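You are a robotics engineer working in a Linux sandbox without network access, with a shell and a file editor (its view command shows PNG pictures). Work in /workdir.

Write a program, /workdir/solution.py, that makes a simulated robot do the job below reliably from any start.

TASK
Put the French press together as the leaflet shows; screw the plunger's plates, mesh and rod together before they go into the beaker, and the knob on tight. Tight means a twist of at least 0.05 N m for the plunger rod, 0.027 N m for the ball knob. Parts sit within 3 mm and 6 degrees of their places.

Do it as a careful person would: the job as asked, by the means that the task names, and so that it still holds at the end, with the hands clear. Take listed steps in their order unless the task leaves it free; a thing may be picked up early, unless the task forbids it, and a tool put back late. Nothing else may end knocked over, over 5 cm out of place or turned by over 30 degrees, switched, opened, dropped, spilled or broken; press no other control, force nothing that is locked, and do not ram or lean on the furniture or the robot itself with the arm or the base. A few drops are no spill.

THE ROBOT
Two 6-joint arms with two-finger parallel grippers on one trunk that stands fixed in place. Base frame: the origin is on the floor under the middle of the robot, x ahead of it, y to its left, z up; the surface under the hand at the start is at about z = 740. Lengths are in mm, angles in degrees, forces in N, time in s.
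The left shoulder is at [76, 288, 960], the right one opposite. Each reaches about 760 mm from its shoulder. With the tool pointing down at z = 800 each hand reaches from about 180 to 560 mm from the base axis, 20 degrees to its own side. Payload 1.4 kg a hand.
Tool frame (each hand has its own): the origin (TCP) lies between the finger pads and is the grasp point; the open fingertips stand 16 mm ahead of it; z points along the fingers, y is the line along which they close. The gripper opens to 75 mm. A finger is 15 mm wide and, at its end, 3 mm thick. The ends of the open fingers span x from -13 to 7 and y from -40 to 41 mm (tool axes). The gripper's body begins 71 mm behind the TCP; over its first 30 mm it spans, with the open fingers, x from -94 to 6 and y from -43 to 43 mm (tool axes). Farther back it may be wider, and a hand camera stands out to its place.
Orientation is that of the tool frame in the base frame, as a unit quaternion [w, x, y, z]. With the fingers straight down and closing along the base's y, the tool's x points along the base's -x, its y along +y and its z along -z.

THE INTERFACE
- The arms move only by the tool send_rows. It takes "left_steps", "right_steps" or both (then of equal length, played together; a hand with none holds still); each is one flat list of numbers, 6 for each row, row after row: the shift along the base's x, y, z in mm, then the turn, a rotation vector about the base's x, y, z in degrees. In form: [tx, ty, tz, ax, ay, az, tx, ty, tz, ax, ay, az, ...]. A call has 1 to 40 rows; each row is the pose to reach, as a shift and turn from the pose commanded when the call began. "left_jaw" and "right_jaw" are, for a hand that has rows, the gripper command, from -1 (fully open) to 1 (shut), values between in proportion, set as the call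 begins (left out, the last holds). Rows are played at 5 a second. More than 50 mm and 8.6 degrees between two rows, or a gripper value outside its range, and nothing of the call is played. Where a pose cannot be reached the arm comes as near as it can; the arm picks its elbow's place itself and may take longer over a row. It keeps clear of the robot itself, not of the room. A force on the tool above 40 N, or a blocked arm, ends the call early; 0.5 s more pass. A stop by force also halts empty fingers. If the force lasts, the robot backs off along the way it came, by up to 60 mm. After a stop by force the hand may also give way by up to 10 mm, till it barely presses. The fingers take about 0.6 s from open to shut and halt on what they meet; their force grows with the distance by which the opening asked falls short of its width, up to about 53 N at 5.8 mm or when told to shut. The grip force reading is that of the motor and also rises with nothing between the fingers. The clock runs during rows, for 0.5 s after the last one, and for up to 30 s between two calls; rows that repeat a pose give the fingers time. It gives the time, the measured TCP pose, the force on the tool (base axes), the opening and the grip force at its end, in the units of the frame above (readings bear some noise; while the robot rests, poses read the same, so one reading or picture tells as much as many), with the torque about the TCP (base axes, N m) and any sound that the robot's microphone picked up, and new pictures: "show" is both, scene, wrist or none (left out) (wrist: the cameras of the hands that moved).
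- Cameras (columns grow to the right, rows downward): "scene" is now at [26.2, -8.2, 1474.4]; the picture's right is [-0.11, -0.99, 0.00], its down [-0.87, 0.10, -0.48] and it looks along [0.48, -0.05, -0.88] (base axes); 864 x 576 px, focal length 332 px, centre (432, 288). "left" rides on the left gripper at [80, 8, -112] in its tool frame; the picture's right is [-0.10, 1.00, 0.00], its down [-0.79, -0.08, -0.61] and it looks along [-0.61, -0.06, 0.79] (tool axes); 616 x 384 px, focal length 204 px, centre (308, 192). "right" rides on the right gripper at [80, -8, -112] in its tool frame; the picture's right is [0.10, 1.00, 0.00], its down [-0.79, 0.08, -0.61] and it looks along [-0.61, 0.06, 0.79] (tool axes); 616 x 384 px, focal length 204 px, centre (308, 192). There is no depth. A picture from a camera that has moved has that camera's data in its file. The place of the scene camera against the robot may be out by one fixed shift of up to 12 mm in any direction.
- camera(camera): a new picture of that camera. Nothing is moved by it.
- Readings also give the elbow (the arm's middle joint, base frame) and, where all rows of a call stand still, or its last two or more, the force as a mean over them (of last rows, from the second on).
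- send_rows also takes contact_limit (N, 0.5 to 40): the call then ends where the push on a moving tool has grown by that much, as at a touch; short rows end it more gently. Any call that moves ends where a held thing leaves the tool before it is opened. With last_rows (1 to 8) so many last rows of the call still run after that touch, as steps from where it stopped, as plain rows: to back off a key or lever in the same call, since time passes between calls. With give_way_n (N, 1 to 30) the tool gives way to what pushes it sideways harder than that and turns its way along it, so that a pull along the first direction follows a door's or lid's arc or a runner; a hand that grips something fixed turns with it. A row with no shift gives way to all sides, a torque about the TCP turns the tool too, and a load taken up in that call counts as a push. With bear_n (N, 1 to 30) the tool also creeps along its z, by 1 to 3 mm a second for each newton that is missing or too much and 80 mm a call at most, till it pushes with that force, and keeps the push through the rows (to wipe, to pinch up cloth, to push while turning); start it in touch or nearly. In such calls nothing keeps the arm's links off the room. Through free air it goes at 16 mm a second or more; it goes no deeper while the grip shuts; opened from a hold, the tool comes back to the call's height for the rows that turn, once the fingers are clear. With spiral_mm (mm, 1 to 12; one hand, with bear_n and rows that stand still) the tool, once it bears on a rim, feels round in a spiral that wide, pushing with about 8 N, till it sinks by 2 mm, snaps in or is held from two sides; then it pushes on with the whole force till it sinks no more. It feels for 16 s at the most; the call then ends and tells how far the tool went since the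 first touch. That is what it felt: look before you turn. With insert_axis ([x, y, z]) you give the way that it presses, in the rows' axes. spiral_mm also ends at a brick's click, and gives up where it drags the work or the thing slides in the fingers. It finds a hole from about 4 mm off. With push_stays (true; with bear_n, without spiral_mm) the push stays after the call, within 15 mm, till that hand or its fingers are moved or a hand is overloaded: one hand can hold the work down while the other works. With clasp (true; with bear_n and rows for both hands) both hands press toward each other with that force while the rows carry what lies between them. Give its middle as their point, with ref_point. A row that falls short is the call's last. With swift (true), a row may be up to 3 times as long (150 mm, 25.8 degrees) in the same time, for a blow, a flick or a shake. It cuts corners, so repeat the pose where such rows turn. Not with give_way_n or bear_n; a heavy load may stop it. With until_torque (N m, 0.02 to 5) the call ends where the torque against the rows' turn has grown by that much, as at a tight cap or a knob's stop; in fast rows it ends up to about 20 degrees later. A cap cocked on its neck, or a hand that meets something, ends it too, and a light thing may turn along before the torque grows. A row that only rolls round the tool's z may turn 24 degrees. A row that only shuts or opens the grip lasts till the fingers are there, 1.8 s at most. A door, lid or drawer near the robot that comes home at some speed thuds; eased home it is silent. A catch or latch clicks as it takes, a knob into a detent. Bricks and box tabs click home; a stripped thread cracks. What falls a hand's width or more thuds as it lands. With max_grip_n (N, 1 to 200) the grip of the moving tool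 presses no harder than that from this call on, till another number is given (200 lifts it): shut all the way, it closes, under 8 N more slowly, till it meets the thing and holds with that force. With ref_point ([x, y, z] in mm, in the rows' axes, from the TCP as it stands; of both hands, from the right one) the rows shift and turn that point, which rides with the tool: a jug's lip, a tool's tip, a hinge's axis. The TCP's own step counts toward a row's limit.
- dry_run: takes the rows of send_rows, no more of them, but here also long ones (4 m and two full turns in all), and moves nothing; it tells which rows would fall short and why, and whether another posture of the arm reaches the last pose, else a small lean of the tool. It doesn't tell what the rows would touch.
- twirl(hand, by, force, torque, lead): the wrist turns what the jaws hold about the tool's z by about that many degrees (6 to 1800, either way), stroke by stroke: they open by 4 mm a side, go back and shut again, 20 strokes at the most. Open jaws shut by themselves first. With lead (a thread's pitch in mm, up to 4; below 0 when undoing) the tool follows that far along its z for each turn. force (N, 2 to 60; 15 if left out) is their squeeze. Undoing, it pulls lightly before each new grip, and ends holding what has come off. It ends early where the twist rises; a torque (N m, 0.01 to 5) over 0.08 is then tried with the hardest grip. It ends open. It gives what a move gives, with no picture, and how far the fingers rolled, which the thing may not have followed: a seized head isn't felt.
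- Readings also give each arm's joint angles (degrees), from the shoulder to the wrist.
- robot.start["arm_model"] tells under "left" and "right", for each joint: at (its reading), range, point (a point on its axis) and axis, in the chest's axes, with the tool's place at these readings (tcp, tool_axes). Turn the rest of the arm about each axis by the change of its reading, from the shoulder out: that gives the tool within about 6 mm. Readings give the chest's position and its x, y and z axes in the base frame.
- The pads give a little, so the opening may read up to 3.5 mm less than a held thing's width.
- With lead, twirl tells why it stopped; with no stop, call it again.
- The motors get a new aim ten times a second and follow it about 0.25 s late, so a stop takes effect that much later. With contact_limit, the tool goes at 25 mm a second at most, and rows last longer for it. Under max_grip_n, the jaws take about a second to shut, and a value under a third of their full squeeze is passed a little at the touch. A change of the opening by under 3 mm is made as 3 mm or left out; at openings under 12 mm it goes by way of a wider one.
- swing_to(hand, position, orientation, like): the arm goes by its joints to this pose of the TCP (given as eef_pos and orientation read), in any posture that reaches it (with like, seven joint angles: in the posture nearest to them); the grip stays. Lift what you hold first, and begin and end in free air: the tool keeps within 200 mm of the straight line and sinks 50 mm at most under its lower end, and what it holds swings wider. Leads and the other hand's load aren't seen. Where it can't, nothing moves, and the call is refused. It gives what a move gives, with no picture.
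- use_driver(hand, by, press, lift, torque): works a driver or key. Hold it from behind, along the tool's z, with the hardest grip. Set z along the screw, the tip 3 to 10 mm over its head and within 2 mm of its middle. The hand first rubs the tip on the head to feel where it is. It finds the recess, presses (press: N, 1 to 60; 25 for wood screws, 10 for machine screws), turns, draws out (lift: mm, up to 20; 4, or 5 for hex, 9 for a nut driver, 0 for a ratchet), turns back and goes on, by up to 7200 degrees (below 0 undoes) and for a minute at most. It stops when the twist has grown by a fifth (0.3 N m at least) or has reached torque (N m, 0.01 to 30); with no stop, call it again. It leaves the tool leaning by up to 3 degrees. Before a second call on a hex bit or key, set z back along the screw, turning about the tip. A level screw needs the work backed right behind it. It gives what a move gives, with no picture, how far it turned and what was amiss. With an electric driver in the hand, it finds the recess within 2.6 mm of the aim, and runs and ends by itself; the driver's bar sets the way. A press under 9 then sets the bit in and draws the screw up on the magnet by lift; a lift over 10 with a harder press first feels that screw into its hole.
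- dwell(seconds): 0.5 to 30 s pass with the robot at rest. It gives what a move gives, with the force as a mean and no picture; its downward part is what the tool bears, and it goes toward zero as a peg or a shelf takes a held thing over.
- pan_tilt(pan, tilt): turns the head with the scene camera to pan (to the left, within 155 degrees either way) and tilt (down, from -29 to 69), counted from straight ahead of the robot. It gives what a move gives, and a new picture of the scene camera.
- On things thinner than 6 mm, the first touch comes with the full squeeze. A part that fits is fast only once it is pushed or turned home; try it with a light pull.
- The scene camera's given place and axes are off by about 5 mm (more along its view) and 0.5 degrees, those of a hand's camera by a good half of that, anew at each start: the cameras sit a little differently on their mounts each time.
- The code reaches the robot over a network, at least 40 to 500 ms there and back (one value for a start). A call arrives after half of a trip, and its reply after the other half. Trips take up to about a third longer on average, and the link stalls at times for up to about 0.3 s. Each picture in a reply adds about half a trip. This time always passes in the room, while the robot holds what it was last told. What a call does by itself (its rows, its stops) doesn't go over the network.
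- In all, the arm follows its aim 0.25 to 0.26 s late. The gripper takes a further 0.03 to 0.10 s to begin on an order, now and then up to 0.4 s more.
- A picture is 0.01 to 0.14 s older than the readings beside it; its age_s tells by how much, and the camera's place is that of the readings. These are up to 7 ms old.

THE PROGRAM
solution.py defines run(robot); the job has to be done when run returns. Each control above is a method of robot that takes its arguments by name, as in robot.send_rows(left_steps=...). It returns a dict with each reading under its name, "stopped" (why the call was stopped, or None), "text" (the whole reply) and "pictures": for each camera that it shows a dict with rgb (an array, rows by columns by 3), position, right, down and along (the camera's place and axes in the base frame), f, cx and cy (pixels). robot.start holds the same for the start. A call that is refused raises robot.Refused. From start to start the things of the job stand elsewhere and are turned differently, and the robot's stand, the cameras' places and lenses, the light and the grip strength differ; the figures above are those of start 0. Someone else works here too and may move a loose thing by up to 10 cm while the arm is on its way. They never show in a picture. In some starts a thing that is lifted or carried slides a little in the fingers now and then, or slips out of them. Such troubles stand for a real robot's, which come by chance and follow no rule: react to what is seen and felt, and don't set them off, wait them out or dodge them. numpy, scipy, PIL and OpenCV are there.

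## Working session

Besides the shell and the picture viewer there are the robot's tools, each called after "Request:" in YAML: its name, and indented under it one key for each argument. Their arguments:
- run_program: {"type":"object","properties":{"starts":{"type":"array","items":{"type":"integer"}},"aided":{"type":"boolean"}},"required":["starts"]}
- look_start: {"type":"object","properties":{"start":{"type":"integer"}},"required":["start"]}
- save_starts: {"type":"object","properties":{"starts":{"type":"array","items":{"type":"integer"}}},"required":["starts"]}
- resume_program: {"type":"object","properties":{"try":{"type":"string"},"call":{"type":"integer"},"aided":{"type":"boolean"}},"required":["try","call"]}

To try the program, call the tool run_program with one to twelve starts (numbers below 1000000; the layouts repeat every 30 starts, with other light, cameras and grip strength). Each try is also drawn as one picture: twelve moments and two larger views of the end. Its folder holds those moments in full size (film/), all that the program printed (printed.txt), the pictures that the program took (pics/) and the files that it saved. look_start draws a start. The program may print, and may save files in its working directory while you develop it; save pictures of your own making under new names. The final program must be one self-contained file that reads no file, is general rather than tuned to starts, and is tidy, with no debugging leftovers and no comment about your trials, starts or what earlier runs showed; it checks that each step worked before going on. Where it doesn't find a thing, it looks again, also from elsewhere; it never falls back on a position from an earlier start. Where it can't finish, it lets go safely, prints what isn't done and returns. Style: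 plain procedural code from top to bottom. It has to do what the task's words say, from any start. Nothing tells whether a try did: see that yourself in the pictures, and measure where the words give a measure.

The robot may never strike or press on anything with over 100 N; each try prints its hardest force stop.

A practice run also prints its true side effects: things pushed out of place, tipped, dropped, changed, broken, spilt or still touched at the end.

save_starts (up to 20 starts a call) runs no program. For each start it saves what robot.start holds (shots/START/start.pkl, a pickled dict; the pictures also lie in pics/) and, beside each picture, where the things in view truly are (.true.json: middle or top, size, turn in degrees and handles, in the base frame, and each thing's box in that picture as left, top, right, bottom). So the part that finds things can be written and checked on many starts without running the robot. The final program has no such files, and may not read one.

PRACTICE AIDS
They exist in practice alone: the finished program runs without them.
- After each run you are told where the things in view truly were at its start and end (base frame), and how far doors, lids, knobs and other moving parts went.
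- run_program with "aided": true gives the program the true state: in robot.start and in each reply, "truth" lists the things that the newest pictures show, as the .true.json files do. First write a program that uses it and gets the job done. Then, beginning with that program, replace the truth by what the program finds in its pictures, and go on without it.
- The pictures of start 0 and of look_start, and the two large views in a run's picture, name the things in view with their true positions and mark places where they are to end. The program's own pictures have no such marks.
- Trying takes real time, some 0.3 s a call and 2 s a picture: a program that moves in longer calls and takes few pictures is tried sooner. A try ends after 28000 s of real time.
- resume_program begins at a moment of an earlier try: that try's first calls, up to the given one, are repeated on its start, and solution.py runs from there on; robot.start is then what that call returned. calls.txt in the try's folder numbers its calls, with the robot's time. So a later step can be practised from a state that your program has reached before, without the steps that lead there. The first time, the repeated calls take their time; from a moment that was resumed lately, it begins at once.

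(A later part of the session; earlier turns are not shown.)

Request:
run_program:
  starts: [190,191,192,193,194,195,196,197,198,199,200,201]

```text
start 190: the program ran to its end; ended at 1338 s after 643 calls; force stops 0; side effects: none; picture: runs/044_start190/film.png
truly, at the start (base frame, mm): copper frame middle [477.0, -21.0, 789.0], turned 158.0 degrees; glass beaker middle [505.0, -283.0, 806.0], turned -87.0 degrees; bottom plate middle [392.0, 286.0, 759.0], turned -87.0 degrees; mesh disc middle [482.0, 291.0, 757.0], turned -87.0 degrees; spring plate middle [488.0, 202.0, 759.0], turned -87.0 degrees; strainer collar middle [500.0, -187.0, 756.0], turned -87.0 degrees; copper lid middle [410.0, -289.0, 757.0], turned -87.0 degrees; plunger rod middle [398.0, 196.0, 821.0], turned -87.0 degrees; ball knob middle [404.0, -193.0, 757.0], turned -87.0 degrees; red napkin middle [411.0, -576.0, 756.0], its own corners [[376.0, -549.0, 741.0], [423.0, -497.0, 752.0], [509.0, -545.0, 766.0], [349.0, -672.0, 741.0]], 32% lying open; blue tray middle [440.0, 244.0, 752.0], turned -87.0 degrees; teal tray middle [455.0, -238.0, 747.0], turned -87.0 degrees
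truly, at the end (base frame, mm): copper frame middle [280.0, -25.0, 789.0], turned 179.0 degrees; glass beaker middle [300.0, -25.0, 812.0], turned -45.0 degrees; bottom plate middle [299.0, -26.0, 769.0], turned -112.0 degrees; mesh disc middle [299.0, -27.0, 765.0], turned -127.0 degrees; spring plate middle [300.0, -26.0, 769.0], turned -73.0 degrees; strainer collar middle [300.0, -25.0, 871.0], turned -56.0 degrees; copper lid middle [299.0, -26.0, 890.0], turned -44.0 degrees; plunger rod middle [299.0, -26.0, 849.0], turned -121.0 degrees; ball knob middle [299.0, -26.0, 930.0], turned -148.0 degrees; red napkin middle [411.0, -576.0, 756.0], its own corners [[376.0, -549.0, 741.0], [423.0, -497.0, 752.0], [509.0, -545.0, 766.0], [349.0, -672.0, 741.0]], 32% lying open; blue tray middle [440.0, 244.0, 752.0], turned -87.0 degrees; teal tray middle [455.0, -238.0, 747.0], turned -87.0 degrees
The French press is together.

start 191: the program ran to its end; ended at 1514 s after 694 calls; force stops 0; side effects: none; picture: runs/044_start191/film.png
truly, at the start (base frame, mm): copper frame middle [606.0, -9.0, 789.0], turned -118.0 degrees; glass beaker middle [598.0, -303.0, 806.0], turned -90.0 degrees; bottom plate middle [492.0, 289.0, 759.0], turned -88.0 degrees; mesh disc middle [582.0, 291.0, 757.0], turned -88.0 degrees; spring plate middle [585.0, 201.0, 759.0], turned -88.0 degrees; strainer collar middle [598.0, -207.0, 756.0], turned -90.0 degrees; copper lid middle [502.0, -303.0, 757.0], turned -90.0 degrees; plunger rod middle [495.0, 199.0, 821.0], turned -88.0 degrees; ball knob middle [502.0, -207.0, 757.0], turned -90.0 degrees; red napkin middle [511.0, -576.0, 756.0], its own corners [[476.0, -549.0, 741.0], [523.0,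 -497.0, 752.0], [609.0, -544.0, 766.0], [449.0, -671.0, 741.0]], 32% lying open; teal tray middle [550.0, -255.0, 747.0], turned -90.0 degrees; blue tray middle [538.0, 245.0, 752.0], turned -88.0 degrees
truly, at the end (base frame, mm): copper frame middle [381.0, 55.0, 789.0], turned 112.0 degrees; glass beaker middle [389.0, 36.0, 812.0], turned -152.0 degrees; bottom plate middle [390.0, 36.0, 769.0], turned -87.0 degrees; mesh disc middle [390.0, 36.0, 765.0], turned -29.0 degrees; spring plate middle [389.0, 36.0, 769.0], turned -19.0 degrees; strainer collar middle [390.0, 36.0, 871.0], turned -144.0 degrees; copper lid middle [390.0, 36.0, 890.0], turned -84.0 degrees; plunger rod middle [390.0, 36.0, 849.0], turned -98.0 degrees; ball knob middle [390.0, 36.0, 930.0], turned -140.0 degrees; red napkin middle [511.0, -576.0, 756.0], its own corners [[476.0, -549.0, 741.0], [523.0, -497.0, 752.0], [609.0, -544.0, 766.0], [449.0, -671.0, 741.0]], 32% lying open; blue tray middle [537.0, 245.0, 752.0], turned -88.0 degrees; teal tray middle [550.0, -255.0, 747.0], turned -90.0 degrees
the lid isn't seen under the hand
the lid isn't seen under the hand
the lid isn't seen under the hand
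the lid isn't seen under the hand
Not done: screwing the knob tight

start 192: the program ran to its end; ended at 1312 s after 675 calls; force stops 0; side effects: none; picture: runs/044_start192/film.png
truly, at the start (base frame, mm): copper frame middle [477.0, -176.0, 789.0], turned -55.0 degrees; glass beaker middle [442.0, -436.0, 806.0], turned -89.0 degrees; bottom plate middle [405.0, 140.0, 759.0], turned -90.0 degrees; mesh disc middle [495.0, 140.0, 757.0], turned -90.0 degrees; spring plate middle [495.0, 50.0, 759.0], turned -90.0 degrees; strainer collar middle [440.0, -340.0, 756.0], turned -89.0 degrees; copper lid middle [346.0, -438.0, 757.0], turned -89.0 degrees; plunger rod middle [405.0, 50.0, 821.0], turned -90.0 degrees; ball knob middle [344.0, -342.0, 757.0], turned -89.0 degrees; teal tray middle [393.0, -389.0, 747.0], turned -89.0 degrees; blue tray middle [450.0, 95.0, 752.0], turned -90.0 degrees
truly, at the end (base frame, mm): copper frame middle [316.0, -43.0, 789.0], turned -28.0 degrees; glass beaker middle [296.0, -33.0, 812.0], turned -27.0 degrees; mesh disc middle [296.0, -33.0, 765.0], turned -38.0 degrees; spring plate middle [295.0, -34.0, 769.0], turned -36.0 degrees; strainer collar middle [296.0, -33.0, 871.0], turned -38.0 degrees; copper lid middle [296.0, -34.0, 890.0], turned -106.0 degrees; plunger rod middle [296.0, -34.0, 849.0], turned -103.0 degrees; ball knob middle [296.0, -34.0, 930.0], turned -126.0 degrees; teal tray middle [393.0, -389.0, 747.0], turned -89.0 degrees; red napkin middle [411.0, -726.0, 756.0], its own corners [[376.0, -699.0, 741.0], [423.0, -647.0, 752.0], [509.0, -695.0, 766.0], [349.0, -822.0, 741.0]], 32% lying open
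The French press is together.

start 193: the program ran to its end; ended at 1282 s after 650 calls; force stops 0; side effects: none; picture: runs/044_start193/film.png
truly, at the start (base frame, mm): copper frame middle [494.0, -155.0, 789.0], turned 144.0 degrees; glass beaker middle [530.0, -409.0, 806.0], turned -95.0 degrees; bottom plate middle [440.0, 186.0, 759.0], turned -89.0 degrees; mesh disc middle [530.0, 187.0, 757.0], turned -89.0 degrees; spring plate middle [531.0, 97.0, 759.0], turned -89.0 degrees; strainer collar middle [538.0, -314.0, 756.0], turned -95.0 degrees; copper lid middle [434.0, -401.0, 757.0], turned -95.0 degrees; plunger rod middle [441.0, 96.0, 821.0], turned -89.0 degrees; ball knob middle [442.0, -306.0, 757.0], turned -95.0 degrees; teal tray middle [486.0, -358.0, 747.0], turned -95.0 degrees; blue tray middle [486.0, 142.0, 752.0], turned -89.0 degrees
truly, at the end (base frame, mm): copper frame middle [332.0, -23.0, 789.0], turned 173.0 degrees; glass beaker middle [352.0, -26.0, 812.0], turned -44.0 degrees; mesh disc middle [351.0, -27.0, 765.0], turned -16.0 degrees; spring plate middle [352.0, -27.0, 769.0], turned -21.0 degrees; strainer collar middle [351.0, -26.0, 871.0], turned -51.0 degrees; copper lid middle [350.0, -25.0, 890.0], turned -22.0 degrees; plunger rod middle [351.0, -26.0, 849.0], turned -82.0 degrees; ball knob middle [351.0, -26.0, 930.0], turned -146.0 degrees; teal tray middle [486.0, -358.0, 747.0], turned -95.0 degrees; red napkin middle [461.0, -676.0, 756.0], its own corners [[426.0, -649.0, 741.0], [473.0, -597.0, 752.0], [559.0, -645.0, 766.0], [399.0, -772.0, 741.0]], 32% lying open
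The French press is together.

start 194: the program ran to its end; ended at 1322 s after 659 calls; force stops 0; side effects: none; picture: runs/044_start194/film.png
truly, at the start (base frame, mm): copper frame middle [501.0, 11.0, 789.0], turned 39.0 degrees; glass beaker middle [502.0, -250.0, 806.0], turned -90.0 degrees; bottom plate middle [405.0, 340.0, 759.0], turned -90.0 degrees; mesh disc middle [495.0, 340.0, 757.0], turned -90.0 degrees; spring plate middle [495.0, 250.0, 759.0], turned -90.0 degrees; strainer collar middle [502.0, -154.0, 756.0], turned -90.0 degrees; copper lid middle [406.0, -250.0, 757.0], turned -90.0 degrees; plunger rod middle [405.0, 250.0, 821.0], turned -90.0 degrees; ball knob middle [406.0, -154.0, 757.0], turned -90.0 degrees; teal tray middle [454.0, -202.0, 747.0], turned -90.0 degrees; blue tray middle [450.0, 295.0, 752.0], turned -90.0 degrees
truly, at the end (base frame, mm): copper frame middle [313.0, -7.0, 789.0], turned 59.0 degrees; glass beaker middle [302.0, -26.0, 812.0], turned -54.0 degrees; bottom plate middle [302.0, -26.0, 769.0], turned -129.0 degrees; mesh disc middle [301.0, -27.0, 765.0], turned -127.0 degrees; spring plate middle [301.0, -27.0, 769.0], turned -72.0 degrees; strainer collar middle [301.0, -26.0, 871.0], turned -65.0 degrees; copper lid middle [301.0, -26.0, 890.0], turned -57.0 degrees; plunger rod middle [302.0, -26.0, 849.0], turned -133.0 degrees; ball knob middle [302.0, -26.0, 930.0], turned -164.0 degrees; red napkin middle [411.0, -526.0, 756.0], its own corners [[376.0, -499.0, 741.0], [423.0, -447.0, 752.0], [509.0, -495.0, 766.0], [349.0, -622.0, 741.0]], 32% lying open; blue tray middle [450.0, 295.0, 752.0], turned -90.0 degrees; teal tray middle [454.0, -202.0,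 747.0], turned -90.0 degrees
The French press is together.

start 195: the program ran to its end; ended at 1361 s after 669 calls; force stops 0; side effects: none; picture: runs/044_start195/film.png
truly, at the start (base frame, mm): copper frame middle [442.0, -36.0, 789.0], turned -109.0 degrees; glass beaker middle [543.0, -340.0, 806.0], turned -92.0 degrees; bottom plate middle [405.0, 240.0, 759.0], turned -90.0 degrees; mesh disc middle [495.0, 240.0, 757.0], turned -90.0 degrees; spring plate middle [495.0, 150.0, 759.0], turned -90.0 degrees; strainer collar middle [547.0, -244.0, 756.0], turned -92.0 degrees; copper lid middle [447.0, -337.0, 757.0], turned -92.0 degrees; plunger rod middle [405.0, 150.0, 821.0], turned -90.0 degrees; ball knob middle [451.0, -241.0, 757.0], turned -92.0 degrees; teal tray middle [497.0, -291.0, 747.0], turned -92.0 degrees; blue tray middle [450.0, 195.0, 752.0], turned -90.0 degrees
truly, at the end (base frame, mm): copper frame middle [299.0, -48.0, 789.0], turned -104.0 degrees; glass beaker middle [303.0, -28.0, 812.0], turned -44.0 degrees; bottom plate middle [303.0, -30.0, 769.0], turned -79.0 degrees; mesh disc middle [302.0, -29.0, 765.0], turned -79.0 degrees; spring plate middle [302.0, -29.0, 769.0], turned -24.0 degrees; strainer collar middle [302.0, -28.0, 871.0], turned -58.0 degrees; copper lid middle [302.0, -29.0, 890.0], turned -41.0 degrees; plunger rod middle [303.0, -30.0, 849.0], turned -85.0 degrees; ball knob middle [303.0, -30.0, 930.0], turned -145.0 degrees; red napkin middle [411.0, -626.0, 756.0], its own corners [[376.0, -599.0, 741.0], [423.0, -547.0, 752.0], [509.0, -594.0, 766.0], [349.0, -721.0, 741.0]], 32% lying open; teal tray middle [497.0, -291.0, 747.0], turned -92.0 degrees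; blue tray middle [448.0, 196.0, 752.0], turned -90.0 degrees
The French press is together.

start 196: the program ran to its end; ended at 1271 s after 639 calls; force stops 0; side effects: none; picture: runs/044_start196/film.png
truly, at the start (base frame, mm): copper frame middle [568.0, 74.0, 789.0], turned 113.0 degrees; glass beaker middle [569.0, -238.0, 806.0], turned -92.0 degrees; bottom plate middle [475.0, 342.0, 759.0], turned -92.0 degrees; mesh disc middle [565.0, 339.0, 757.0], turned -92.0 degrees; spring plate middle [562.0, 249.0, 759.0], turned -92.0 degrees; strainer collar middle [572.0, -142.0, 756.0], turned -92.0 degrees; copper lid middle [473.0, -235.0, 757.0], turned -92.0 degrees; plunger rod middle [472.0, 252.0, 821.0], turned -92.0 degrees; ball knob middle [476.0, -139.0, 757.0], turned -92.0 degrees; red napkin middle [461.0, -526.0, 756.0], its own corners [[426.0, -499.0, 741.0], [473.0, -447.0, 752.0], [559.0, -494.0, 766.0], [399.0, -621.0, 741.0]], 32% lying open; blue tray middle [518.0, 295.0, 752.0], turned -92.0 degrees; teal tray middle [522.0, -189.0, 747.0], turned -92.0 degrees
truly, at the end (base frame, mm): copper frame middle [335.0, 2.0, 789.0], turned 99.0 degrees; glass beaker middle [337.0, -19.0, 812.0], turned -57.0 degrees; bottom plate middle [337.0, -19.0, 769.0], turned -127.0 degrees; mesh disc middle [337.0, -20.0, 765.0], turned -108.0 degrees; spring plate middle [337.0, -19.0, 769.0], turned -73.0 degrees; strainer collar middle [337.0, -19.0, 871.0], turned -66.0 degrees; copper lid middle [337.0, -19.0, 890.0], turned -47.0 degrees; plunger rod middle [337.0, -19.0, 849.0], turned -135.0 degrees; ball knob middle [337.0, -19.0, 930.0], turned -161.0 degrees; red napkin middle [461.0, -526.0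, 756.0], its own corners [[426.0, -499.0, 741.0], [473.0, -447.0, 752.0], [559.0, -494.0, 766.0], [399.0, -621.0, 741.0]], 32% lying open; blue tray middle [519.0, 296.0, 752.0], turned -92.0 degrees; teal tray middle [522.0, -189.0, 747.0], turned -92.0 degrees
The French press is together.

start 197: the program ran to its end; ended at 1362 s after 635 calls; force stops 0; side effects: none; picture: runs/044_start197/film.png
truly, at the start (base frame, mm): copper frame middle [489.0, 40.0, 789.0], turned -93.0 degrees; glass beaker middle [525.0, -308.0, 806.0], turned -99.0 degrees; bottom plate middle [353.0, 288.0, 759.0], turned -88.0 degrees; mesh disc middle [443.0, 291.0, 757.0], turned -88.0 degrees; spring plate middle [445.0, 201.0, 759.0], turned -88.0 degrees; strainer collar middle [541.0, -213.0, 756.0], turned -99.0 degrees; copper lid middle [430.0, -292.0, 757.0], turned -99.0 degrees; plunger rod middle [355.0, 198.0, 821.0], turned -88.0 degrees; ball knob middle [446.0, -198.0, 757.0], turned -99.0 degrees; blue tray middle [399.0, 244.0, 752.0], turned -88.0 degrees; teal tray middle [486.0, -253.0, 747.0], turned -99.0 degrees
truly, at the end (base frame, mm): copper frame middle [295.0, -36.0, 789.0], turned -121.0 degrees; glass beaker middle [305.0, -19.0, 812.0], turned -57.0 degrees; mesh disc middle [305.0, -20.0, 765.0], turned -150.0 degrees; spring plate middle [305.0, -20.0, 769.0], turned -94.0 degrees; strainer collar middle [304.0, -19.0, 871.0], turned -61.0 degrees; copper lid middle [304.0, -20.0, 890.0], turned -37.0 degrees; plunger rod middle [304.0, -20.0, 849.0], turned -146.0 degrees; ball knob middle [304.0, -20.0, 930.0], turned -160.0 degrees; red napkin middle [411.0, -576.0, 756.0], its own corners [[376.0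, -549.0, 741.0], [423.0, -497.0, 752.0], [509.0, -545.0, 766.0], [349.0, -672.0, 741.0]], 32% lying open; blue tray middle [398.0, 245.0, 752.0], turned -88.0 degrees; teal tray middle [486.0, -253.0, 747.0], turned -99.0 degrees
The French press is together.

start 198: the program ran to its end; ended at 1661 s after 724 calls; force stops 0; side effects: none; picture: runs/044_start198/film.png
truly, at the start (base frame, mm): copper frame middle [521.0, -35.0, 789.0], turned -149.0 degrees; glass beaker middle [490.0, -360.0, 806.0], turned -97.0 degrees; bottom plate middle [405.0, 240.0, 759.0], turned -90.0 degrees; mesh disc middle [495.0, 240.0, 757.0], turned -90.0 degrees; spring plate middle [495.0, 150.0, 759.0], turned -90.0 degrees; strainer collar middle [502.0, -265.0, 756.0], turned -97.0 degrees; copper lid middle [395.0, -349.0, 757.0], turned -97.0 degrees; plunger rod middle [405.0, 150.0, 821.0], turned -90.0 degrees; ball knob middle [406.0, -254.0, 757.0], turned -97.0 degrees; teal tray middle [448.0, -307.0, 747.0], turned -97.0 degrees; blue tray middle [450.0, 195.0, 752.0], turned -90.0 degrees
truly, at the end (base frame, mm): copper frame middle [284.0, -42.0, 789.0], turned -135.0 degrees; glass beaker middle [298.0, -28.0, 812.0], turned -47.0 degrees; mesh disc middle [297.0, -28.0, 765.0], turned -96.0 degrees; spring plate middle [298.0, -29.0, 769.0], turned -46.0 degrees; strainer collar middle [297.0, -28.0, 871.0], turned -46.0 degrees; copper lid middle [297.0, -29.0, 890.0], turned 6.0 degrees; plunger rod middle [298.0, -29.0, 849.0], turned -106.0 degrees; ball knob middle [298.0, -29.0, 930.0], turned -142.0 degrees; red napkin middle [411.0, -626.0, 756.0], its own corners [[376.0, -599.0, 741.0], [423.0, -547.0,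 752.0], [509.0, -595.0, 766.0], [349.0, -722.0, 741.0]], 32% lying open; teal tray middle [448.0, -307.0, 747.0], turned -97.0 degrees; blue tray middle [450.0, 196.0, 752.0], turned -90.0 degrees
The French press is together.

start 199: the program ran to its end; ended at 1635 s after 820 calls; force stops 0; side effects: none; picture: runs/044_start199/film.png
truly, at the start (base frame, mm): copper frame middle [510.0, -84.0, 789.0], turned -75.0 degrees; glass beaker middle [575.0, -362.0, 806.0], turned -97.0 degrees; bottom plate middle [455.0, 240.0, 759.0], turned -90.0 degrees; mesh disc middle [545.0, 240.0, 757.0], turned -90.0 degrees; spring plate middle [545.0, 150.0, 759.0], turned -90.0 degrees; strainer collar middle [587.0, -267.0, 756.0], turned -97.0 degrees; copper lid middle [479.0, -350.0, 757.0], turned -97.0 degrees; plunger rod middle [455.0, 150.0, 821.0], turned -90.0 degrees; ball knob middle [491.0, -254.0, 757.0], turned -97.0 degrees; red napkin middle [461.0, -626.0, 756.0], its own corners [[426.0, -599.0, 741.0], [473.0, -547.0, 752.0], [559.0, -595.0, 766.0], [399.0, -722.0, 741.0]], 32% lying open; blue tray middle [500.0, 195.0, 752.0], turned -90.0 degrees; teal tray middle [533.0, -308.0, 747.0], turned -97.0 degrees
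truly, at the end (base frame, mm): copper frame middle [343.0, -44.0, 789.0], turned -62.0 degrees; glass beaker middle [332.0, -25.0, 812.0], turned -50.0 degrees; mesh disc middle [331.0, -26.0, 765.0], turned 92.0 degrees; spring plate middle [332.0, -26.0, 769.0], turned 158.0 degrees; strainer collar middle [331.0, -25.0, 871.0], turned -58.0 degrees; copper lid middle [331.0, -26.0, 890.0], turned -48.0 degrees; plunger rod middle [331.0, -26.0, 849.0], turned 96.0 degrees; ball knob middle [331.0, -26.0, 930.0], turned -150.0 degrees; red napkin middle [461.0, -626.0, 756.0], its own corners [[426.0, -599.0, 741.0], [473.0, -547.0, 752.0], [559.0, -595.0, 766.0], [399.0, -722.0, 741.0]], 32% lying open; teal tray middle [533.0, -308.0, 747.0], turned -97.0 degrees; blue tray middle [498.0, 196.0, 752.0], turned -90.0 degrees
The French press is together.

start 200: the program ran to its end; ended at 1335 s after 614 calls; force stops 0; side effects: none; picture: runs/044_start200/film.png
truly, at the start (base frame, mm): copper frame middle [529.0, -41.0, 789.0], turned 22.0 degrees; glass beaker middle [512.0, -312.0, 806.0], turned -98.0 degrees; bottom plate middle [416.0, 292.0, 759.0], turned -92.0 degrees; mesh disc middle [506.0, 288.0, 757.0], turned -92.0 degrees; spring plate middle [502.0, 198.0, 759.0], turned -92.0 degrees; strainer collar middle [525.0, -216.0, 756.0], turned -98.0 degrees; copper lid middle [417.0, -299.0, 757.0], turned -98.0 degrees; plunger rod middle [412.0, 202.0, 821.0], turned -92.0 degrees; ball knob middle [430.0, -204.0, 757.0], turned -98.0 degrees; teal tray middle [471.0, -258.0, 747.0], turned -98.0 degrees; blue tray middle [459.0, 245.0, 752.0], turned -92.0 degrees
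truly, at the end (base frame, mm): copper frame middle [310.0, -15.0, 789.0], turned 33.0 degrees; glass beaker middle [292.0, -27.0, 812.0], turned -53.0 degrees; mesh disc middle [291.0, -28.0, 765.0], turned -132.0 degrees; spring plate middle [291.0, -28.0, 769.0], turned -61.0 degrees; strainer collar middle [291.0, -27.0, 871.0], turned -65.0 degrees; copper lid middle [291.0, -28.0, 890.0], turned -58.0 degrees; plunger rod middle [291.0, -28.0, 849.0], turned -125.0 degrees; ball knob middle [291.0, -28.0, 930.0], turned -174.0 degrees; red napkin middle [411.0, -576.0, 756.0], its own corners [[376.0, -549.0, 741.0], [423.0, -497.0, 752.0], [509.0, -545.0, 766.0], [349.0, -672.0, 741.0]], 32% lying open; teal tray middle [471.0, -258.0, 747.0], turned -98.0 degrees; blue tray middle [458.0, 245.0, 752.0], turned -93.0 degrees
The French press is together.

start 201: the program ran to its end; ended at 700 s after 357 calls; force stops 0; side effects: none; picture: runs/044_start201/film.png
truly, at the start (base frame, mm): copper frame middle [466.0, -29.0, 789.0], turned 41.0 degrees; glass beaker middle [444.0, -344.0, 806.0], turned -89.0 degrees; bottom plate middle [416.0, 237.0, 759.0], turned -88.0 degrees; mesh disc middle [506.0, 240.0, 757.0], turned -88.0 degrees; spring plate middle [509.0, 150.0, 759.0], turned -88.0 degrees; strainer collar middle [442.0, -248.0, 756.0], turned -89.0 degrees; copper lid middle [348.0, -345.0, 757.0], turned -89.0 degrees; plunger rod middle [419.0, 147.0, 821.0], turned -88.0 degrees; ball knob middle [346.0, -249.0, 757.0], turned -89.0 degrees; teal tray middle [395.0, -296.0, 747.0], turned -89.0 degrees; blue tray middle [463.0, 193.0, 752.0], turned -88.0 degrees
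truly, at the end (base frame, mm): copper frame middle [311.0, -7.0, 789.0], turned 59.0 degrees; glass beaker middle [300.0, -25.0, 812.0], turned -33.0 degrees; bottom plate middle [430.0, 249.0, 759.0], turned -89.0 degrees; mesh disc middle [488.0, 233.0, 745.0], turned 169.0 degrees; spring plate middle [521.0, 161.0, 759.0], turned -89.0 degrees; strainer collar middle [442.0, -248.0, 756.0], turned -89.0 degrees; copper lid middle [348.0, -345.0, 757.0], turned -89.0 degrees; plunger rod middle [432.0, 159.0, 821.0], turned -89.0 degrees; ball knob middle [346.0, -249.0, 757.0], turned -89.0 degrees; red napkin middle [411.0, -626.0, 756.0], its own corners [[376.0, -599.0, 741.0], [423.0, -547.0, 752.0], [509.0, -595.0, 766.0], [349.0, -722.0, 741.0]], 32% lying open; teal tray middle [395.0, -296.0, 747.0], turned -89.0 degrees; blue tray middle [476.0, 205.0, 752.0], turned -89.0 degrees
the mesh can't be gripped
the mesh can't be gripped
the mesh can't be gripped
the mesh can't be gripped
Not done: the mesh on the bottom plate; the spring plate on the mesh; the rod on the stud; screwing the rod tight; the plunger in the beaker; the collar in the beaker; the lid on the collar; the knob on the rod; screwing the knob tight
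```

View /workdir/runs/044_start201/film.png

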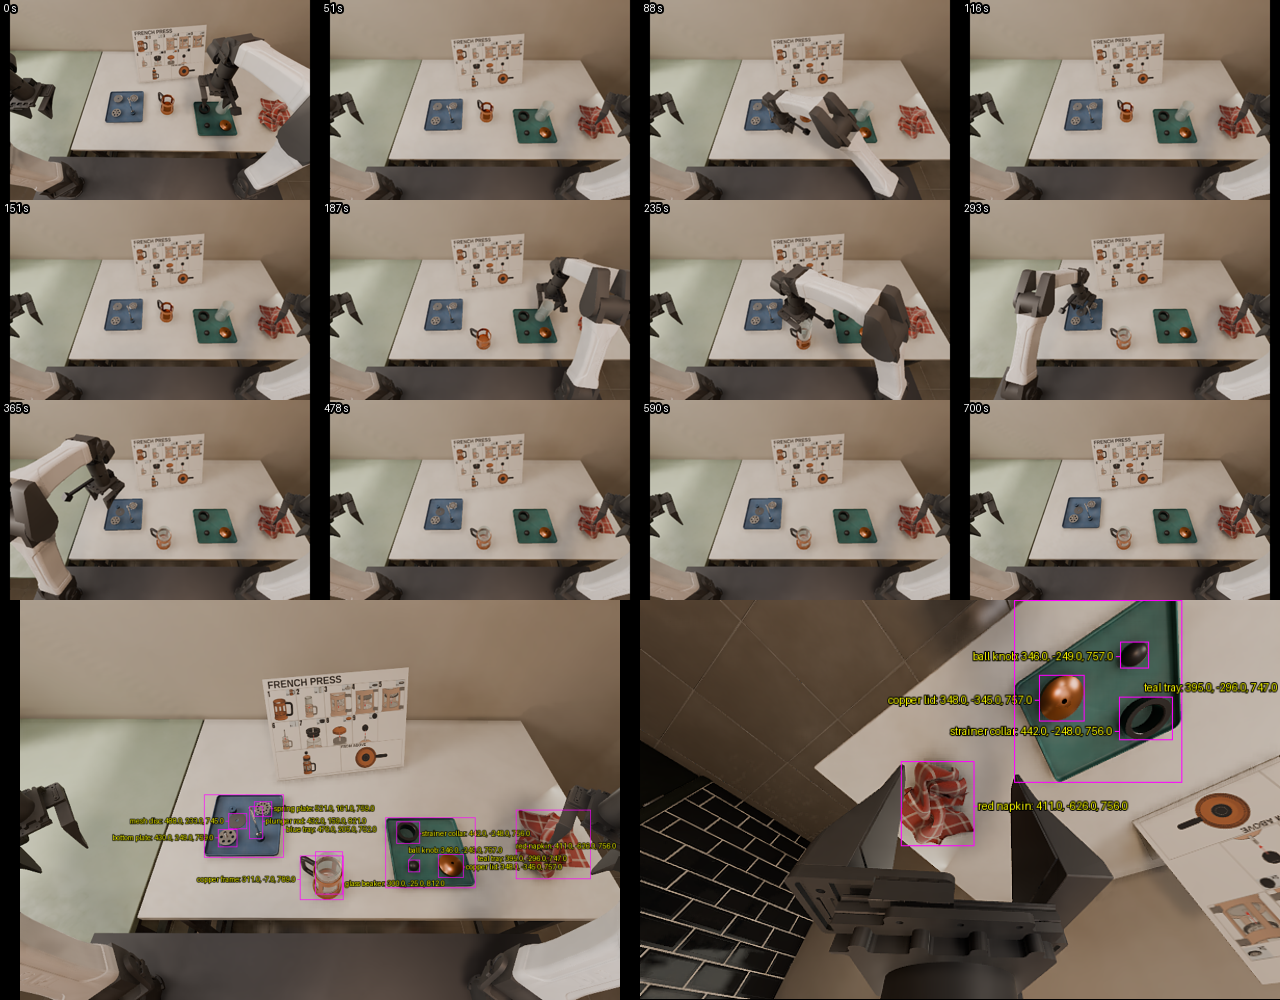

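```bash
cd /workdir; ls runs/044_start201; ls runs/044_start201/pics | wc -l; sed -n '95,150p' runs/044_start201/calls.txt | cut -c1-200
```

```text
calls.txt
film
film.png
pics
printed.txt
solution.py
262
95 218.5 s send_rows
96 219.5 s send_rows
97 219.7 s camera
98 221.4 s send_rows
99 222.4 s send_rows
100 223.5 s send_rows
101 224.5 s send_rows
102 224.7 s camera
103 226.5 s send_rows
104 227.6 s send_rows
105 228.6 s send_rows
106 229.6 s send_rows
107 230.7 s send_rows
108 231.7 s send_rows
109 232.8 s send_rows
110 233.8 s send_rows
111 234.9 s send_rows
112 235.9 s send_rows
113 237.6 s send_rows
114 239.2 s send_rows
115 240.9 s send_rows
116 241.9 s send_rows
117 243.5 s send_rows
118 244.6 s send_rows
119 246.2 s send_rows
120 247.5 s send_rows
121 248.5 s send_rows
122 249.6 s send_rows
123 250.6 s send_rows
124 251.7 s send_rows
125 252.7 s send_rows
126 253.8 s send_rows
127 254.8 s send_rows
128 256.2 s send_rows
129 258.3 s send_rows
130 262.7 s send_rows
131 267.0 s send_rows
132 268.6 s send_rows
133 270.2 s send_rows
134 271.3 s send_rows
135 272.3 s send_rows
136 273.4 s send_rows
137 273.5 s camera
138 277.1 s send_rows
139 278.9 s send_rows
140 280.3 s send_rows
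141 283.3 s send_rows
142 286.1 s send_rows
143 289.6 s send_rows
144 291.3 s send_rows
145 292.9 s send_rows
146 293.9 s send_rows
147 295.0 s send_rows
148 296.0 s send_rows
149 297.1 s send_rows
150 297.2 s camera
```

```bash
cd /workdir; ls runs/044_start201/pics | grep png | tr '\n' ' ' | cut -c1-2200; echo; cat tools/mont.py; sed -n '150,200p' runs/044_start201/calls.txt | awk '{printf "%s:%s:%s ",$1,$2,substr($4,1,3)}'
```

```text
000_left.png 000_right.png 000_scene.png 003_scene.png 004_left.png 005_left.png 007_left.png 008_left.png 010_left.png 013_right.png 014_right.png 016_right.png 017_right.png 019_right.png 020_right.png 022_right.png 071_right.png 072_right.png 076_right.png 077_right.png 079_right.png 080_right.png 091_right.png 092_right.png 093_right.png 096_right.png 097_right.png 099_right.png 100_right.png 103_right.png 108_right.png 114_right.png 119_right.png 125_right.png 154_right.png 157_left.png 158_left.png 163_left.png 164_left.png 168_left.png 169_left.png 170_left.png 171_left.png 178_left.png 179_left.png 182_left.png 183_left.png 185_left.png 186_left.png 192_left.png 193_left.png 197_left.png 198_left.png 199_left.png 200_left.png 207_left.png 208_left.png 211_left.png 212_left.png 219_left.png 220_left.png 226_left.png 227_left.png 231_left.png 232_left.png 233_left.png 234_left.png 241_left.png 242_left.png 245_left.png 246_left.png 247_left.png 248_left.png 255_left.png 256_left.png 259_left.png 260_left.png 261_left.png 262_left.png 269_left.png 270_left.png 273_left.png 274_left.png 281_left.png 282_left.png 288_left.png 289_left.png 292_left.png 294_left.png 295_left.png 296_left.png 302_left.png 303_left.png 306_left.png 307_left.png 309_left.png 310_left.png 316_left.png 317_left.png 320_left.png 321_left.png 322_left.png 324_left.png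 330_left.png 331_left.png 334_left.png 335_left.png 342_left.png 343_left.png 349_left.png 350_left.png 353_left.png 354_left.png 355_left.png 356_left.png 363_left.png 364_left.png 367_left.png 368_left.png 369_left.png 370_left.png 376_left.png 377_left.png 381_left.png 382_left.png 383_left.png 384_left.png 390_left.png 391_left.png 394_left.png 395_left.png 

import sys,cv2,numpy as np
# mont.py out scale cols [crop x0,y0,x1,y1|-] files...
out,sc,cols,crop=sys.argv[1],float(sys.argv[2]),int(sys.argv[3]),sys.argv[4]
ims=[]
for f in sys.argv[5:]:
    im=cv2.imread(f)
    if crop!='-':
        x0,y0,x1,y1=map(int,crop.split(',')); im=im[y0:y1,x0:x1]
    im=cv2.resize(im,None,fx=sc,fy=sc,interpolation=cv2.INTER_CUBIC if sc>1 else cv2.INTER_AREA)
    cv2.putText(im,f.split('/')[-1][:-4],(3,14),0,0.5,(0,255,255),1)
    ims.append(im)
H=max(i.shape[0] for i in ims);W=max(i.shape[1] for i in ims)
ims=[cv2.copyMakeBorder(i,0,H-i.shape[0],0,W-i.shape[1],0) for i in ims]
while len(ims)%cols: ims.append(np.zeros_like(ims[0]))
cv2.imwrite(out,np.vstack([np.hstack(ims[i:i+cols]) for i in range(0,len(ims),cols)]))
150:297.2:cam 151:301.5:sen 152:303.2:sen 153:304.7:sen 154:308.2:sen 155:311.0:sen 156:314.9:sen 157:316.5:sen 158:318.1:sen 159:319.2:sen 160:320.2:sen 161:321.3:sen 162:322.3:sen 163:322.4:cam 164:326.7:sen 165:328.5:sen 166:329.9:sen 167:333.5:sen 168:336.3:sen 169:339.9:sen 170:341.5:sen 171:343.2:sen 172:344.2:sen 173:345.3:sen 174:346.3:sen 175:347.4:sen 176:347.5:cam 177:351.7:sen 178:353.4:sen 179:354.8:sen 180:358.8:sen 181:361.6:sen 182:363.4:sen 183:364.7:sen 184:367.7:sen 185:369.0:sen 186:370.2:sen 187:374.8:sen 188:376.4:sen 189:378.0:sen 190:379.0:sen 191:380.1:sen 192:381.1:sen 193:382.2:sen 194:382.3:cam 195:386.6:sen 196:388.4:sen 197:389.8:sen 198:393.8:sen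 199:396.5:sen 200:399.8:sen 
```

```bash
cd /workdir/runs/044_start201/pics; python3 /workdir/tools/mont.py /tmp/m.png 1.3 4 170,80,470,330 157_left.png 158_left.png 163_left.png 164_left.png 168_left.png 169_left.png 170_left.png 171_left.png 178_left.png 179_left.png 182_left.png 183_left.png 185_left.png 186_left.png 192_left.png 193_left.png
```

```text
(no output)
```

View /tmp/m.png

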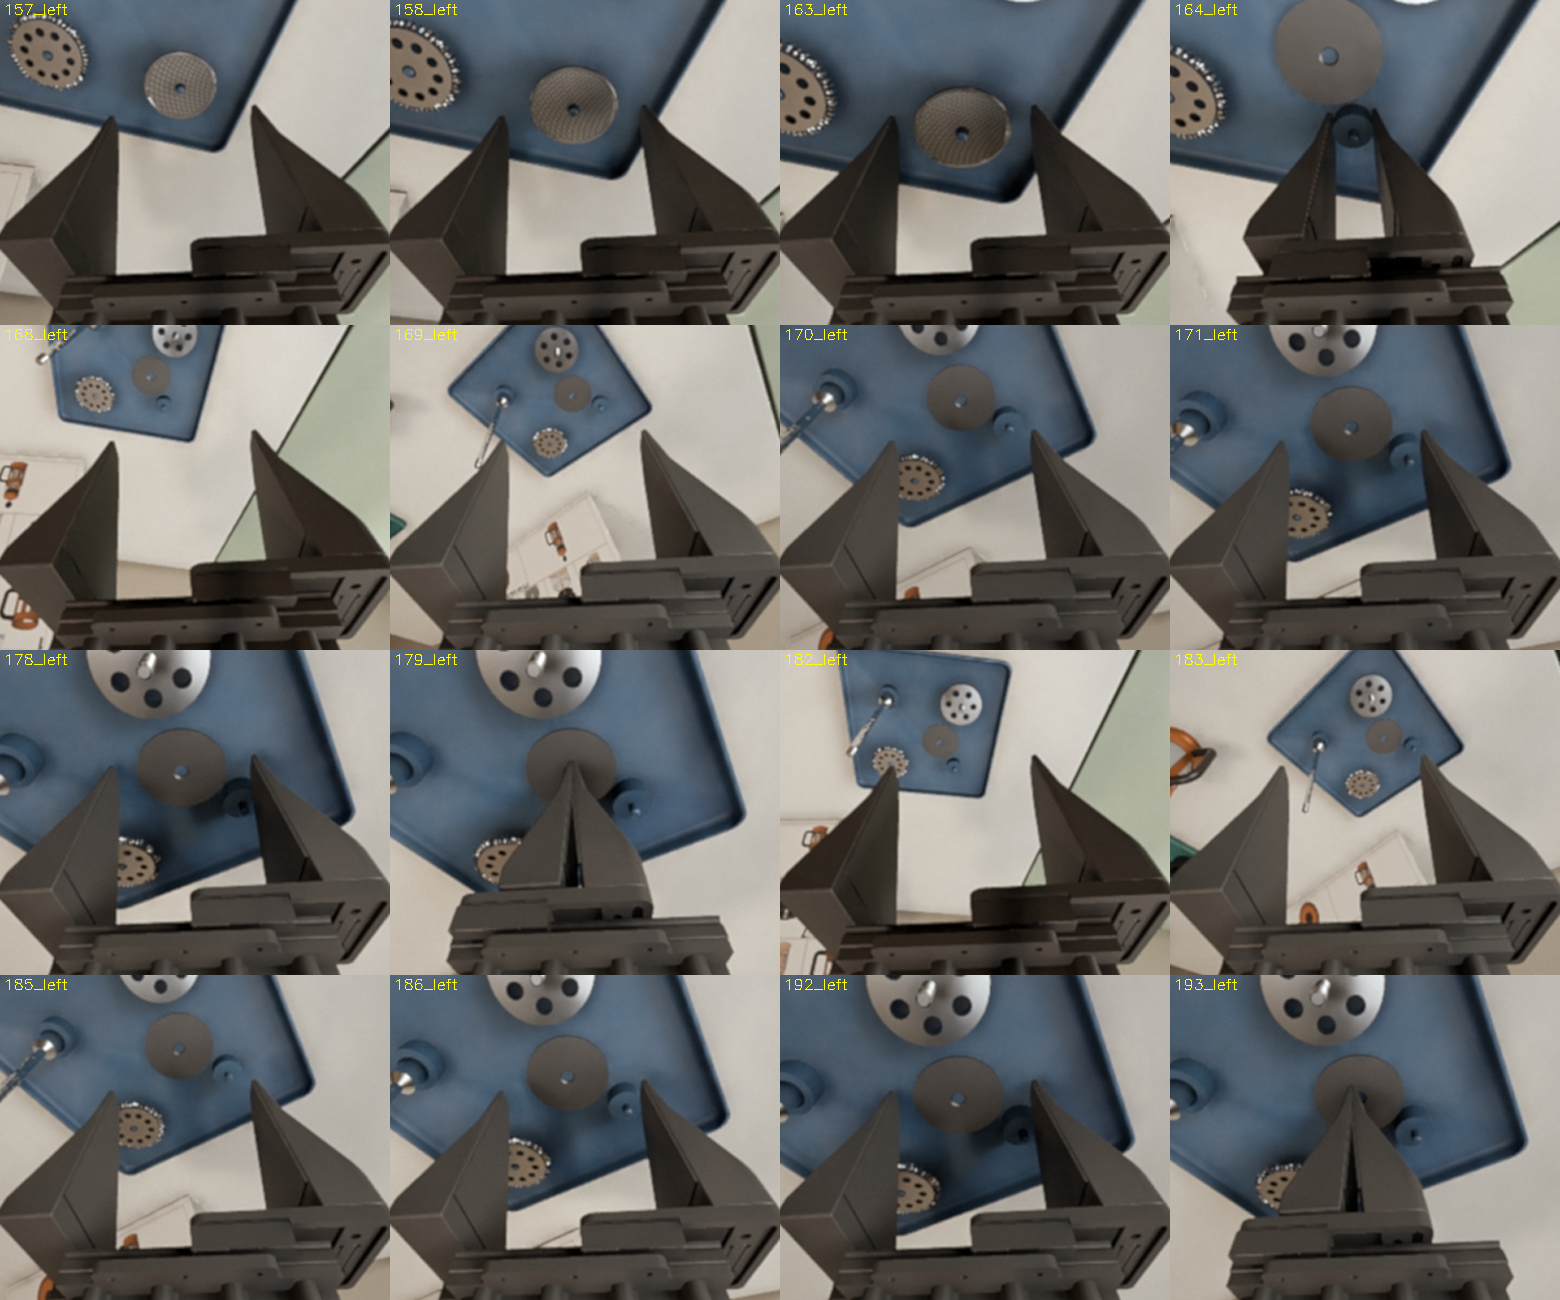

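```bash
cd /workdir; sed -n '130,139p' runs/044_start201/calls.txt | cut -c1-300; cat > solution.py <<'EOF'
import numpy as np
def show(r):
    t={x['name']:x for x in r.get('truth') or []}
    for n in ('mesh disc','blue tray'):
        if n in t: print(n,np.round(t[n]['centre'],1),t[n].get('tilt'),t[n].get('foot_top_z'),end=' | ')
    print(r.get('left_eef_pos'),r.get('left_opening'),r.get('left_grasp_force'),r.get('left_contact_force'))
def run(robot):
    show(robot.start)
    show(robot.send_rows(left_steps=[0]*6,show='wrist'))
    r=robot.send_rows(left_steps=[0]*18,left_jaw=1.0,max_grip_n=30,show='both'); show(r)
    print(r['text'][:700])
EOF
```

```text
130 262.7 s send_rows
131 267.0 s send_rows
132 268.6 s send_rows
133 270.2 s send_rows
134 271.3 s send_rows
135 272.3 s send_rows
136 273.4 s send_rows
137 273.5 s camera
138 277.1 s send_rows
139 278.9 s send_rows
```

Request:
resume_program:
  try: "044_start201"
  call: 137
  aided: true

```text
start 201: the program ran to its end; ended at 277 s after 2 calls; force stops 0; side effects: press mesh is still touched; picture: runs/045_start201/film.png
truly, at the start (base frame, mm): copper frame middle [466.0, -29.0, 789.0], turned 41.0 degrees; glass beaker middle [444.0, -344.0, 806.0], turned -89.0 degrees; bottom plate middle [416.0, 237.0, 759.0], turned -88.0 degrees; mesh disc middle [506.0, 240.0, 757.0], turned -88.0 degrees; spring plate middle [509.0, 150.0, 759.0], turned -88.0 degrees; strainer collar middle [442.0, -248.0, 756.0], turned -89.0 degrees; copper lid middle [348.0, -345.0, 757.0], turned -89.0 degrees; plunger rod middle [419.0, 147.0, 821.0], turned -88.0 degrees; ball knob middle [346.0, -249.0, 757.0], turned -89.0 degrees; teal tray middle [395.0, -296.0, 747.0], turned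 -89.0 degrees; blue tray middle [463.0, 193.0, 752.0], turned -88.0 degrees
truly, at the end (base frame, mm): copper frame middle [311.0, -7.0, 789.0], turned 59.0 degrees; glass beaker middle [300.0, -25.0, 812.0], turned -33.0 degrees; bottom plate middle [416.0, 237.0, 759.0], turned -88.0 degrees; mesh disc middle [506.0, 240.0, 758.0], turned -88.0 degrees; spring plate middle [509.0, 150.0, 759.0], turned -88.0 degrees; strainer collar middle [442.0, -248.0, 756.0], turned -89.0 degrees; copper lid middle [348.0, -345.0, 757.0], turned -89.0 degrees; plunger rod middle [419.0, 147.0, 821.0], turned -88.0 degrees; ball knob middle [346.0, -249.0, 757.0], turned -89.0 degrees; blue tray middle [463.0, 193.0, 752.0], turned -88.0 degrees; red napkin middle [411.0, -626.0, 756.0], its own corners [[376.0, -599.0, 741.0], [423.0, -547.0, 752.0], [509.0, -595.0, 766.0], [349.0, -722.0, 741.0]], 32% lying open; teal tray middle [395.0, -296.0, 747.0], turned -89.0 degrees; leaflet middle [762.0, -61.0, 873.0], turned -81.0 degrees
mesh disc [506. 240. 757.] 0 [756.0, 758.0] | blue tray [463. 193. 752.] 0 [740.0, 764.0] | [504.9, 238.5, 763.8] 75.1 0.0 [-3.4, 0.2, 0.1]
mesh disc [506. 240. 757.] 0 [756.0, 758.0] | blue tray [463. 193. 752.] 0 [740.0, 764.0] | [505.0, 238.5, 763.8] 75.1 0.1 [-2.9, 1.1, -0.5]
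mesh disc [506. 240. 758.] 0 [757.0, 759.0] | blue tray [463. 193. 752.] 0 [740.0, 764.0] | [504.7, 238.8, 762.0] 48.8 28.7 [-0.5, -0.3, 0.0]
t: 276.9
left_eef_pos: [504.7, 238.8, 762.0]
left_orientation: [-0.01, -0.197, 0.98, 0.018]
left_contact_force: [-0.5, -0.3, 0.0]
left_mean force: [-1.08, 0.17, -0.03]
left_moment: [0.04, -0.04, 0.0]
left_opening: 48.8
left_grasp_force: 28.7
left_joint angles: [5.8, 62.7, 0.0, 59.4, 59.5, 91.6, 28.5]
left_elbow: [313.1, 274.0, 1080.9]
right_eef_pos: [272.4, -468.1, 982.1]
right_orientation: [-0.006, 0.336, 0.942, 0.001]
right_contact_force: [-1.5, 1.8, -1.3]
right_mean force: [-1.23, 1.03, -0.85]
right_moment: [-0.04, -0.03, -0.04]
right_opening: 75.1
right_grasp_force: 0.1
right_joint angles: [-38.4, 10.0, 0.0, 93.3, 77.4, 90.1, 0.8]
right_elbow: [112.1, -341.2, 1219.9]
left joints allow a
```

```bash
cd /workdir; cat > solution.py <<'EOF'
import numpy as np
def show(r):
    t={x['name']:x for x in r.get('truth') or []}
    for n in ('mesh disc','blue tray'):
        if n in t: print(n,np.round(t[n]['centre'],1),t[n].get('tilt'),t[n].get('foot_top_z'),end=' | ')
    print(r.get('left_eef_pos'),r.get('left_opening'),r.get('left_grasp_force'),r.get('left_contact_force'))
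def run(robot):
    show(robot.start)
    print([l for l in robot.start['text'].split('\n') if not l.startswith(('left_','right_'))])
EOF
```

```text
(no output)
```

Request:
resume_program:
  try: "044_start201"
  call: 138
  aided: true

```text
start 201: the program ran to its end; ended at 277 s after 0 calls; force stops 0; side effects: press tray a is still touched; picture: runs/046_start201/film.png
truly, at the start (base frame, mm): copper frame middle [466.0, -29.0, 789.0], turned 41.0 degrees; glass beaker middle [444.0, -344.0, 806.0], turned -89.0 degrees; bottom plate middle [416.0, 237.0, 759.0], turned -88.0 degrees; mesh disc middle [506.0, 240.0, 757.0], turned -88.0 degrees; spring plate middle [509.0, 150.0, 759.0], turned -88.0 degrees; strainer collar middle [442.0, -248.0, 756.0], turned -89.0 degrees; copper lid middle [348.0, -345.0, 757.0], turned -89.0 degrees; plunger rod middle [419.0, 147.0, 821.0], turned -88.0 degrees; ball knob middle [346.0, -249.0, 757.0], turned -89.0 degrees; teal tray middle [395.0, -296.0, 747.0], turned -89.0 degrees; blue tray middle [463.0, 193.0, 752.0], turned -88.0 degrees
truly, at the end (base frame, mm): copper frame middle [311.0, -7.0, 789.0], turned 59.0 degrees; glass beaker middle [300.0, -25.0, 812.0], turned -33.0 degrees; bottom plate middle [416.0, 237.0, 759.0], turned -88.0 degrees; mesh disc middle [474.0, 218.0, 745.0], turned 172.0 degrees; spring plate middle [509.0, 150.0, 759.0], turned -88.0 degrees; strainer collar middle [442.0, -248.0, 756.0], turned -89.0 degrees; copper lid middle [348.0, -345.0, 757.0], turned -89.0 degrees; plunger rod middle [419.0, 147.0, 821.0], turned -88.0 degrees; ball knob middle [346.0, -249.0, 757.0], turned -89.0 degrees; blue tray middle [463.0, 194.0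, 752.0], turned -88.0 degrees; red napkin middle [411.0, -626.0, 756.0], its own corners [[376.0, -599.0, 741.0], [423.0, -547.0, 752.0], [509.0, -595.0, 766.0], [349.0, -722.0, 741.0]], 32% lying open; teal tray middle [395.0, -296.0, 747.0], turned -89.0 degrees; leaflet middle [762.0, -61.0, 873.0], turned -81.0 degrees
mesh disc [474. 218. 745.] 180 [744.0, 746.0] | blue tray [463. 194. 752.] 0 [740.0, 764.0] | [504.4, 238.5, 761.6] 21.5 29.2 [0.6, -0.8, 1.4]
['t: 277.1', "left joints allow a turn about the tool's z of: [150.0, -90.0]", 'chest position: [-0.2, 0.0, 959.9]', 'chest axes: [[1.0, 0.0, 0.0], [0.0, 1.0, 0.0], [0.0, 0.0, 1.0]]', 'head pan, tilt: [0.0, 55.0]']
```

```bash
cd /workdir/runs/044_start191/pics; F=$(ls *_right.png | tail -28); python3 /workdir/tools/mont.py /tmp/m.png 1.0 7 190,60,440,300 $F; tail -60 ../calls.txt | awk '{printf "%s:%s:%s ",$1,$2,substr($4,1,3)}'
```

```text
635:1353.5:sen 636:1354.9:sen 637:1362.7:sen 638:1364.7:sen 639:1365.9:sen 640:1369.3:sen 641:1377.1:sen 642:1378.5:sen 643:1386.3:sen 644:1388.3:sen 645:1389.5:sen 646:1390.7:sen 647:1394.2:sen 648:1402.1:sen 649:1403.7:sen 650:1411.4:sen 651:1413.3:sen 652:1416.9:sen 653:1424.6:sen 654:1426.1:sen 655:1431.5:sen 656:1433.5:sen 657:1434.9:sen 658:1436.3:sen 659:1438.0:sen 660:1442.6:sen 661:1447.0:sen 662:1449.0:sen 663:1451.1:sen 664:1452.3:sen 665:1453.6:sen 666:1453.9:cam 667:1456.2:sen 668:1458.3:sen 669:1459.8:sen 670:1461.2:sen 671:1462.9:sen 672:1467.4:sen 673:1471.8:sen 674:1473.7:sen 675:1475.8:sen 676:1476.1:cam 677:1478.4:sen 678:1480.3:sen 679:1481.8:sen 680:1483.2:sen 681:1484.8:sen 682:1489.5:sen 683:1493.9:sen 684:1495.8:sen 685:1497.8:sen 686:1499.1:sen 687:1500.3:sen 688:1500.6:cam 689:1502.8:sen 690:1504.8:sen 691:1506.3:sen 692:1507.7:sen 693:1509.3:sen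 694:1513.9:sen 
```

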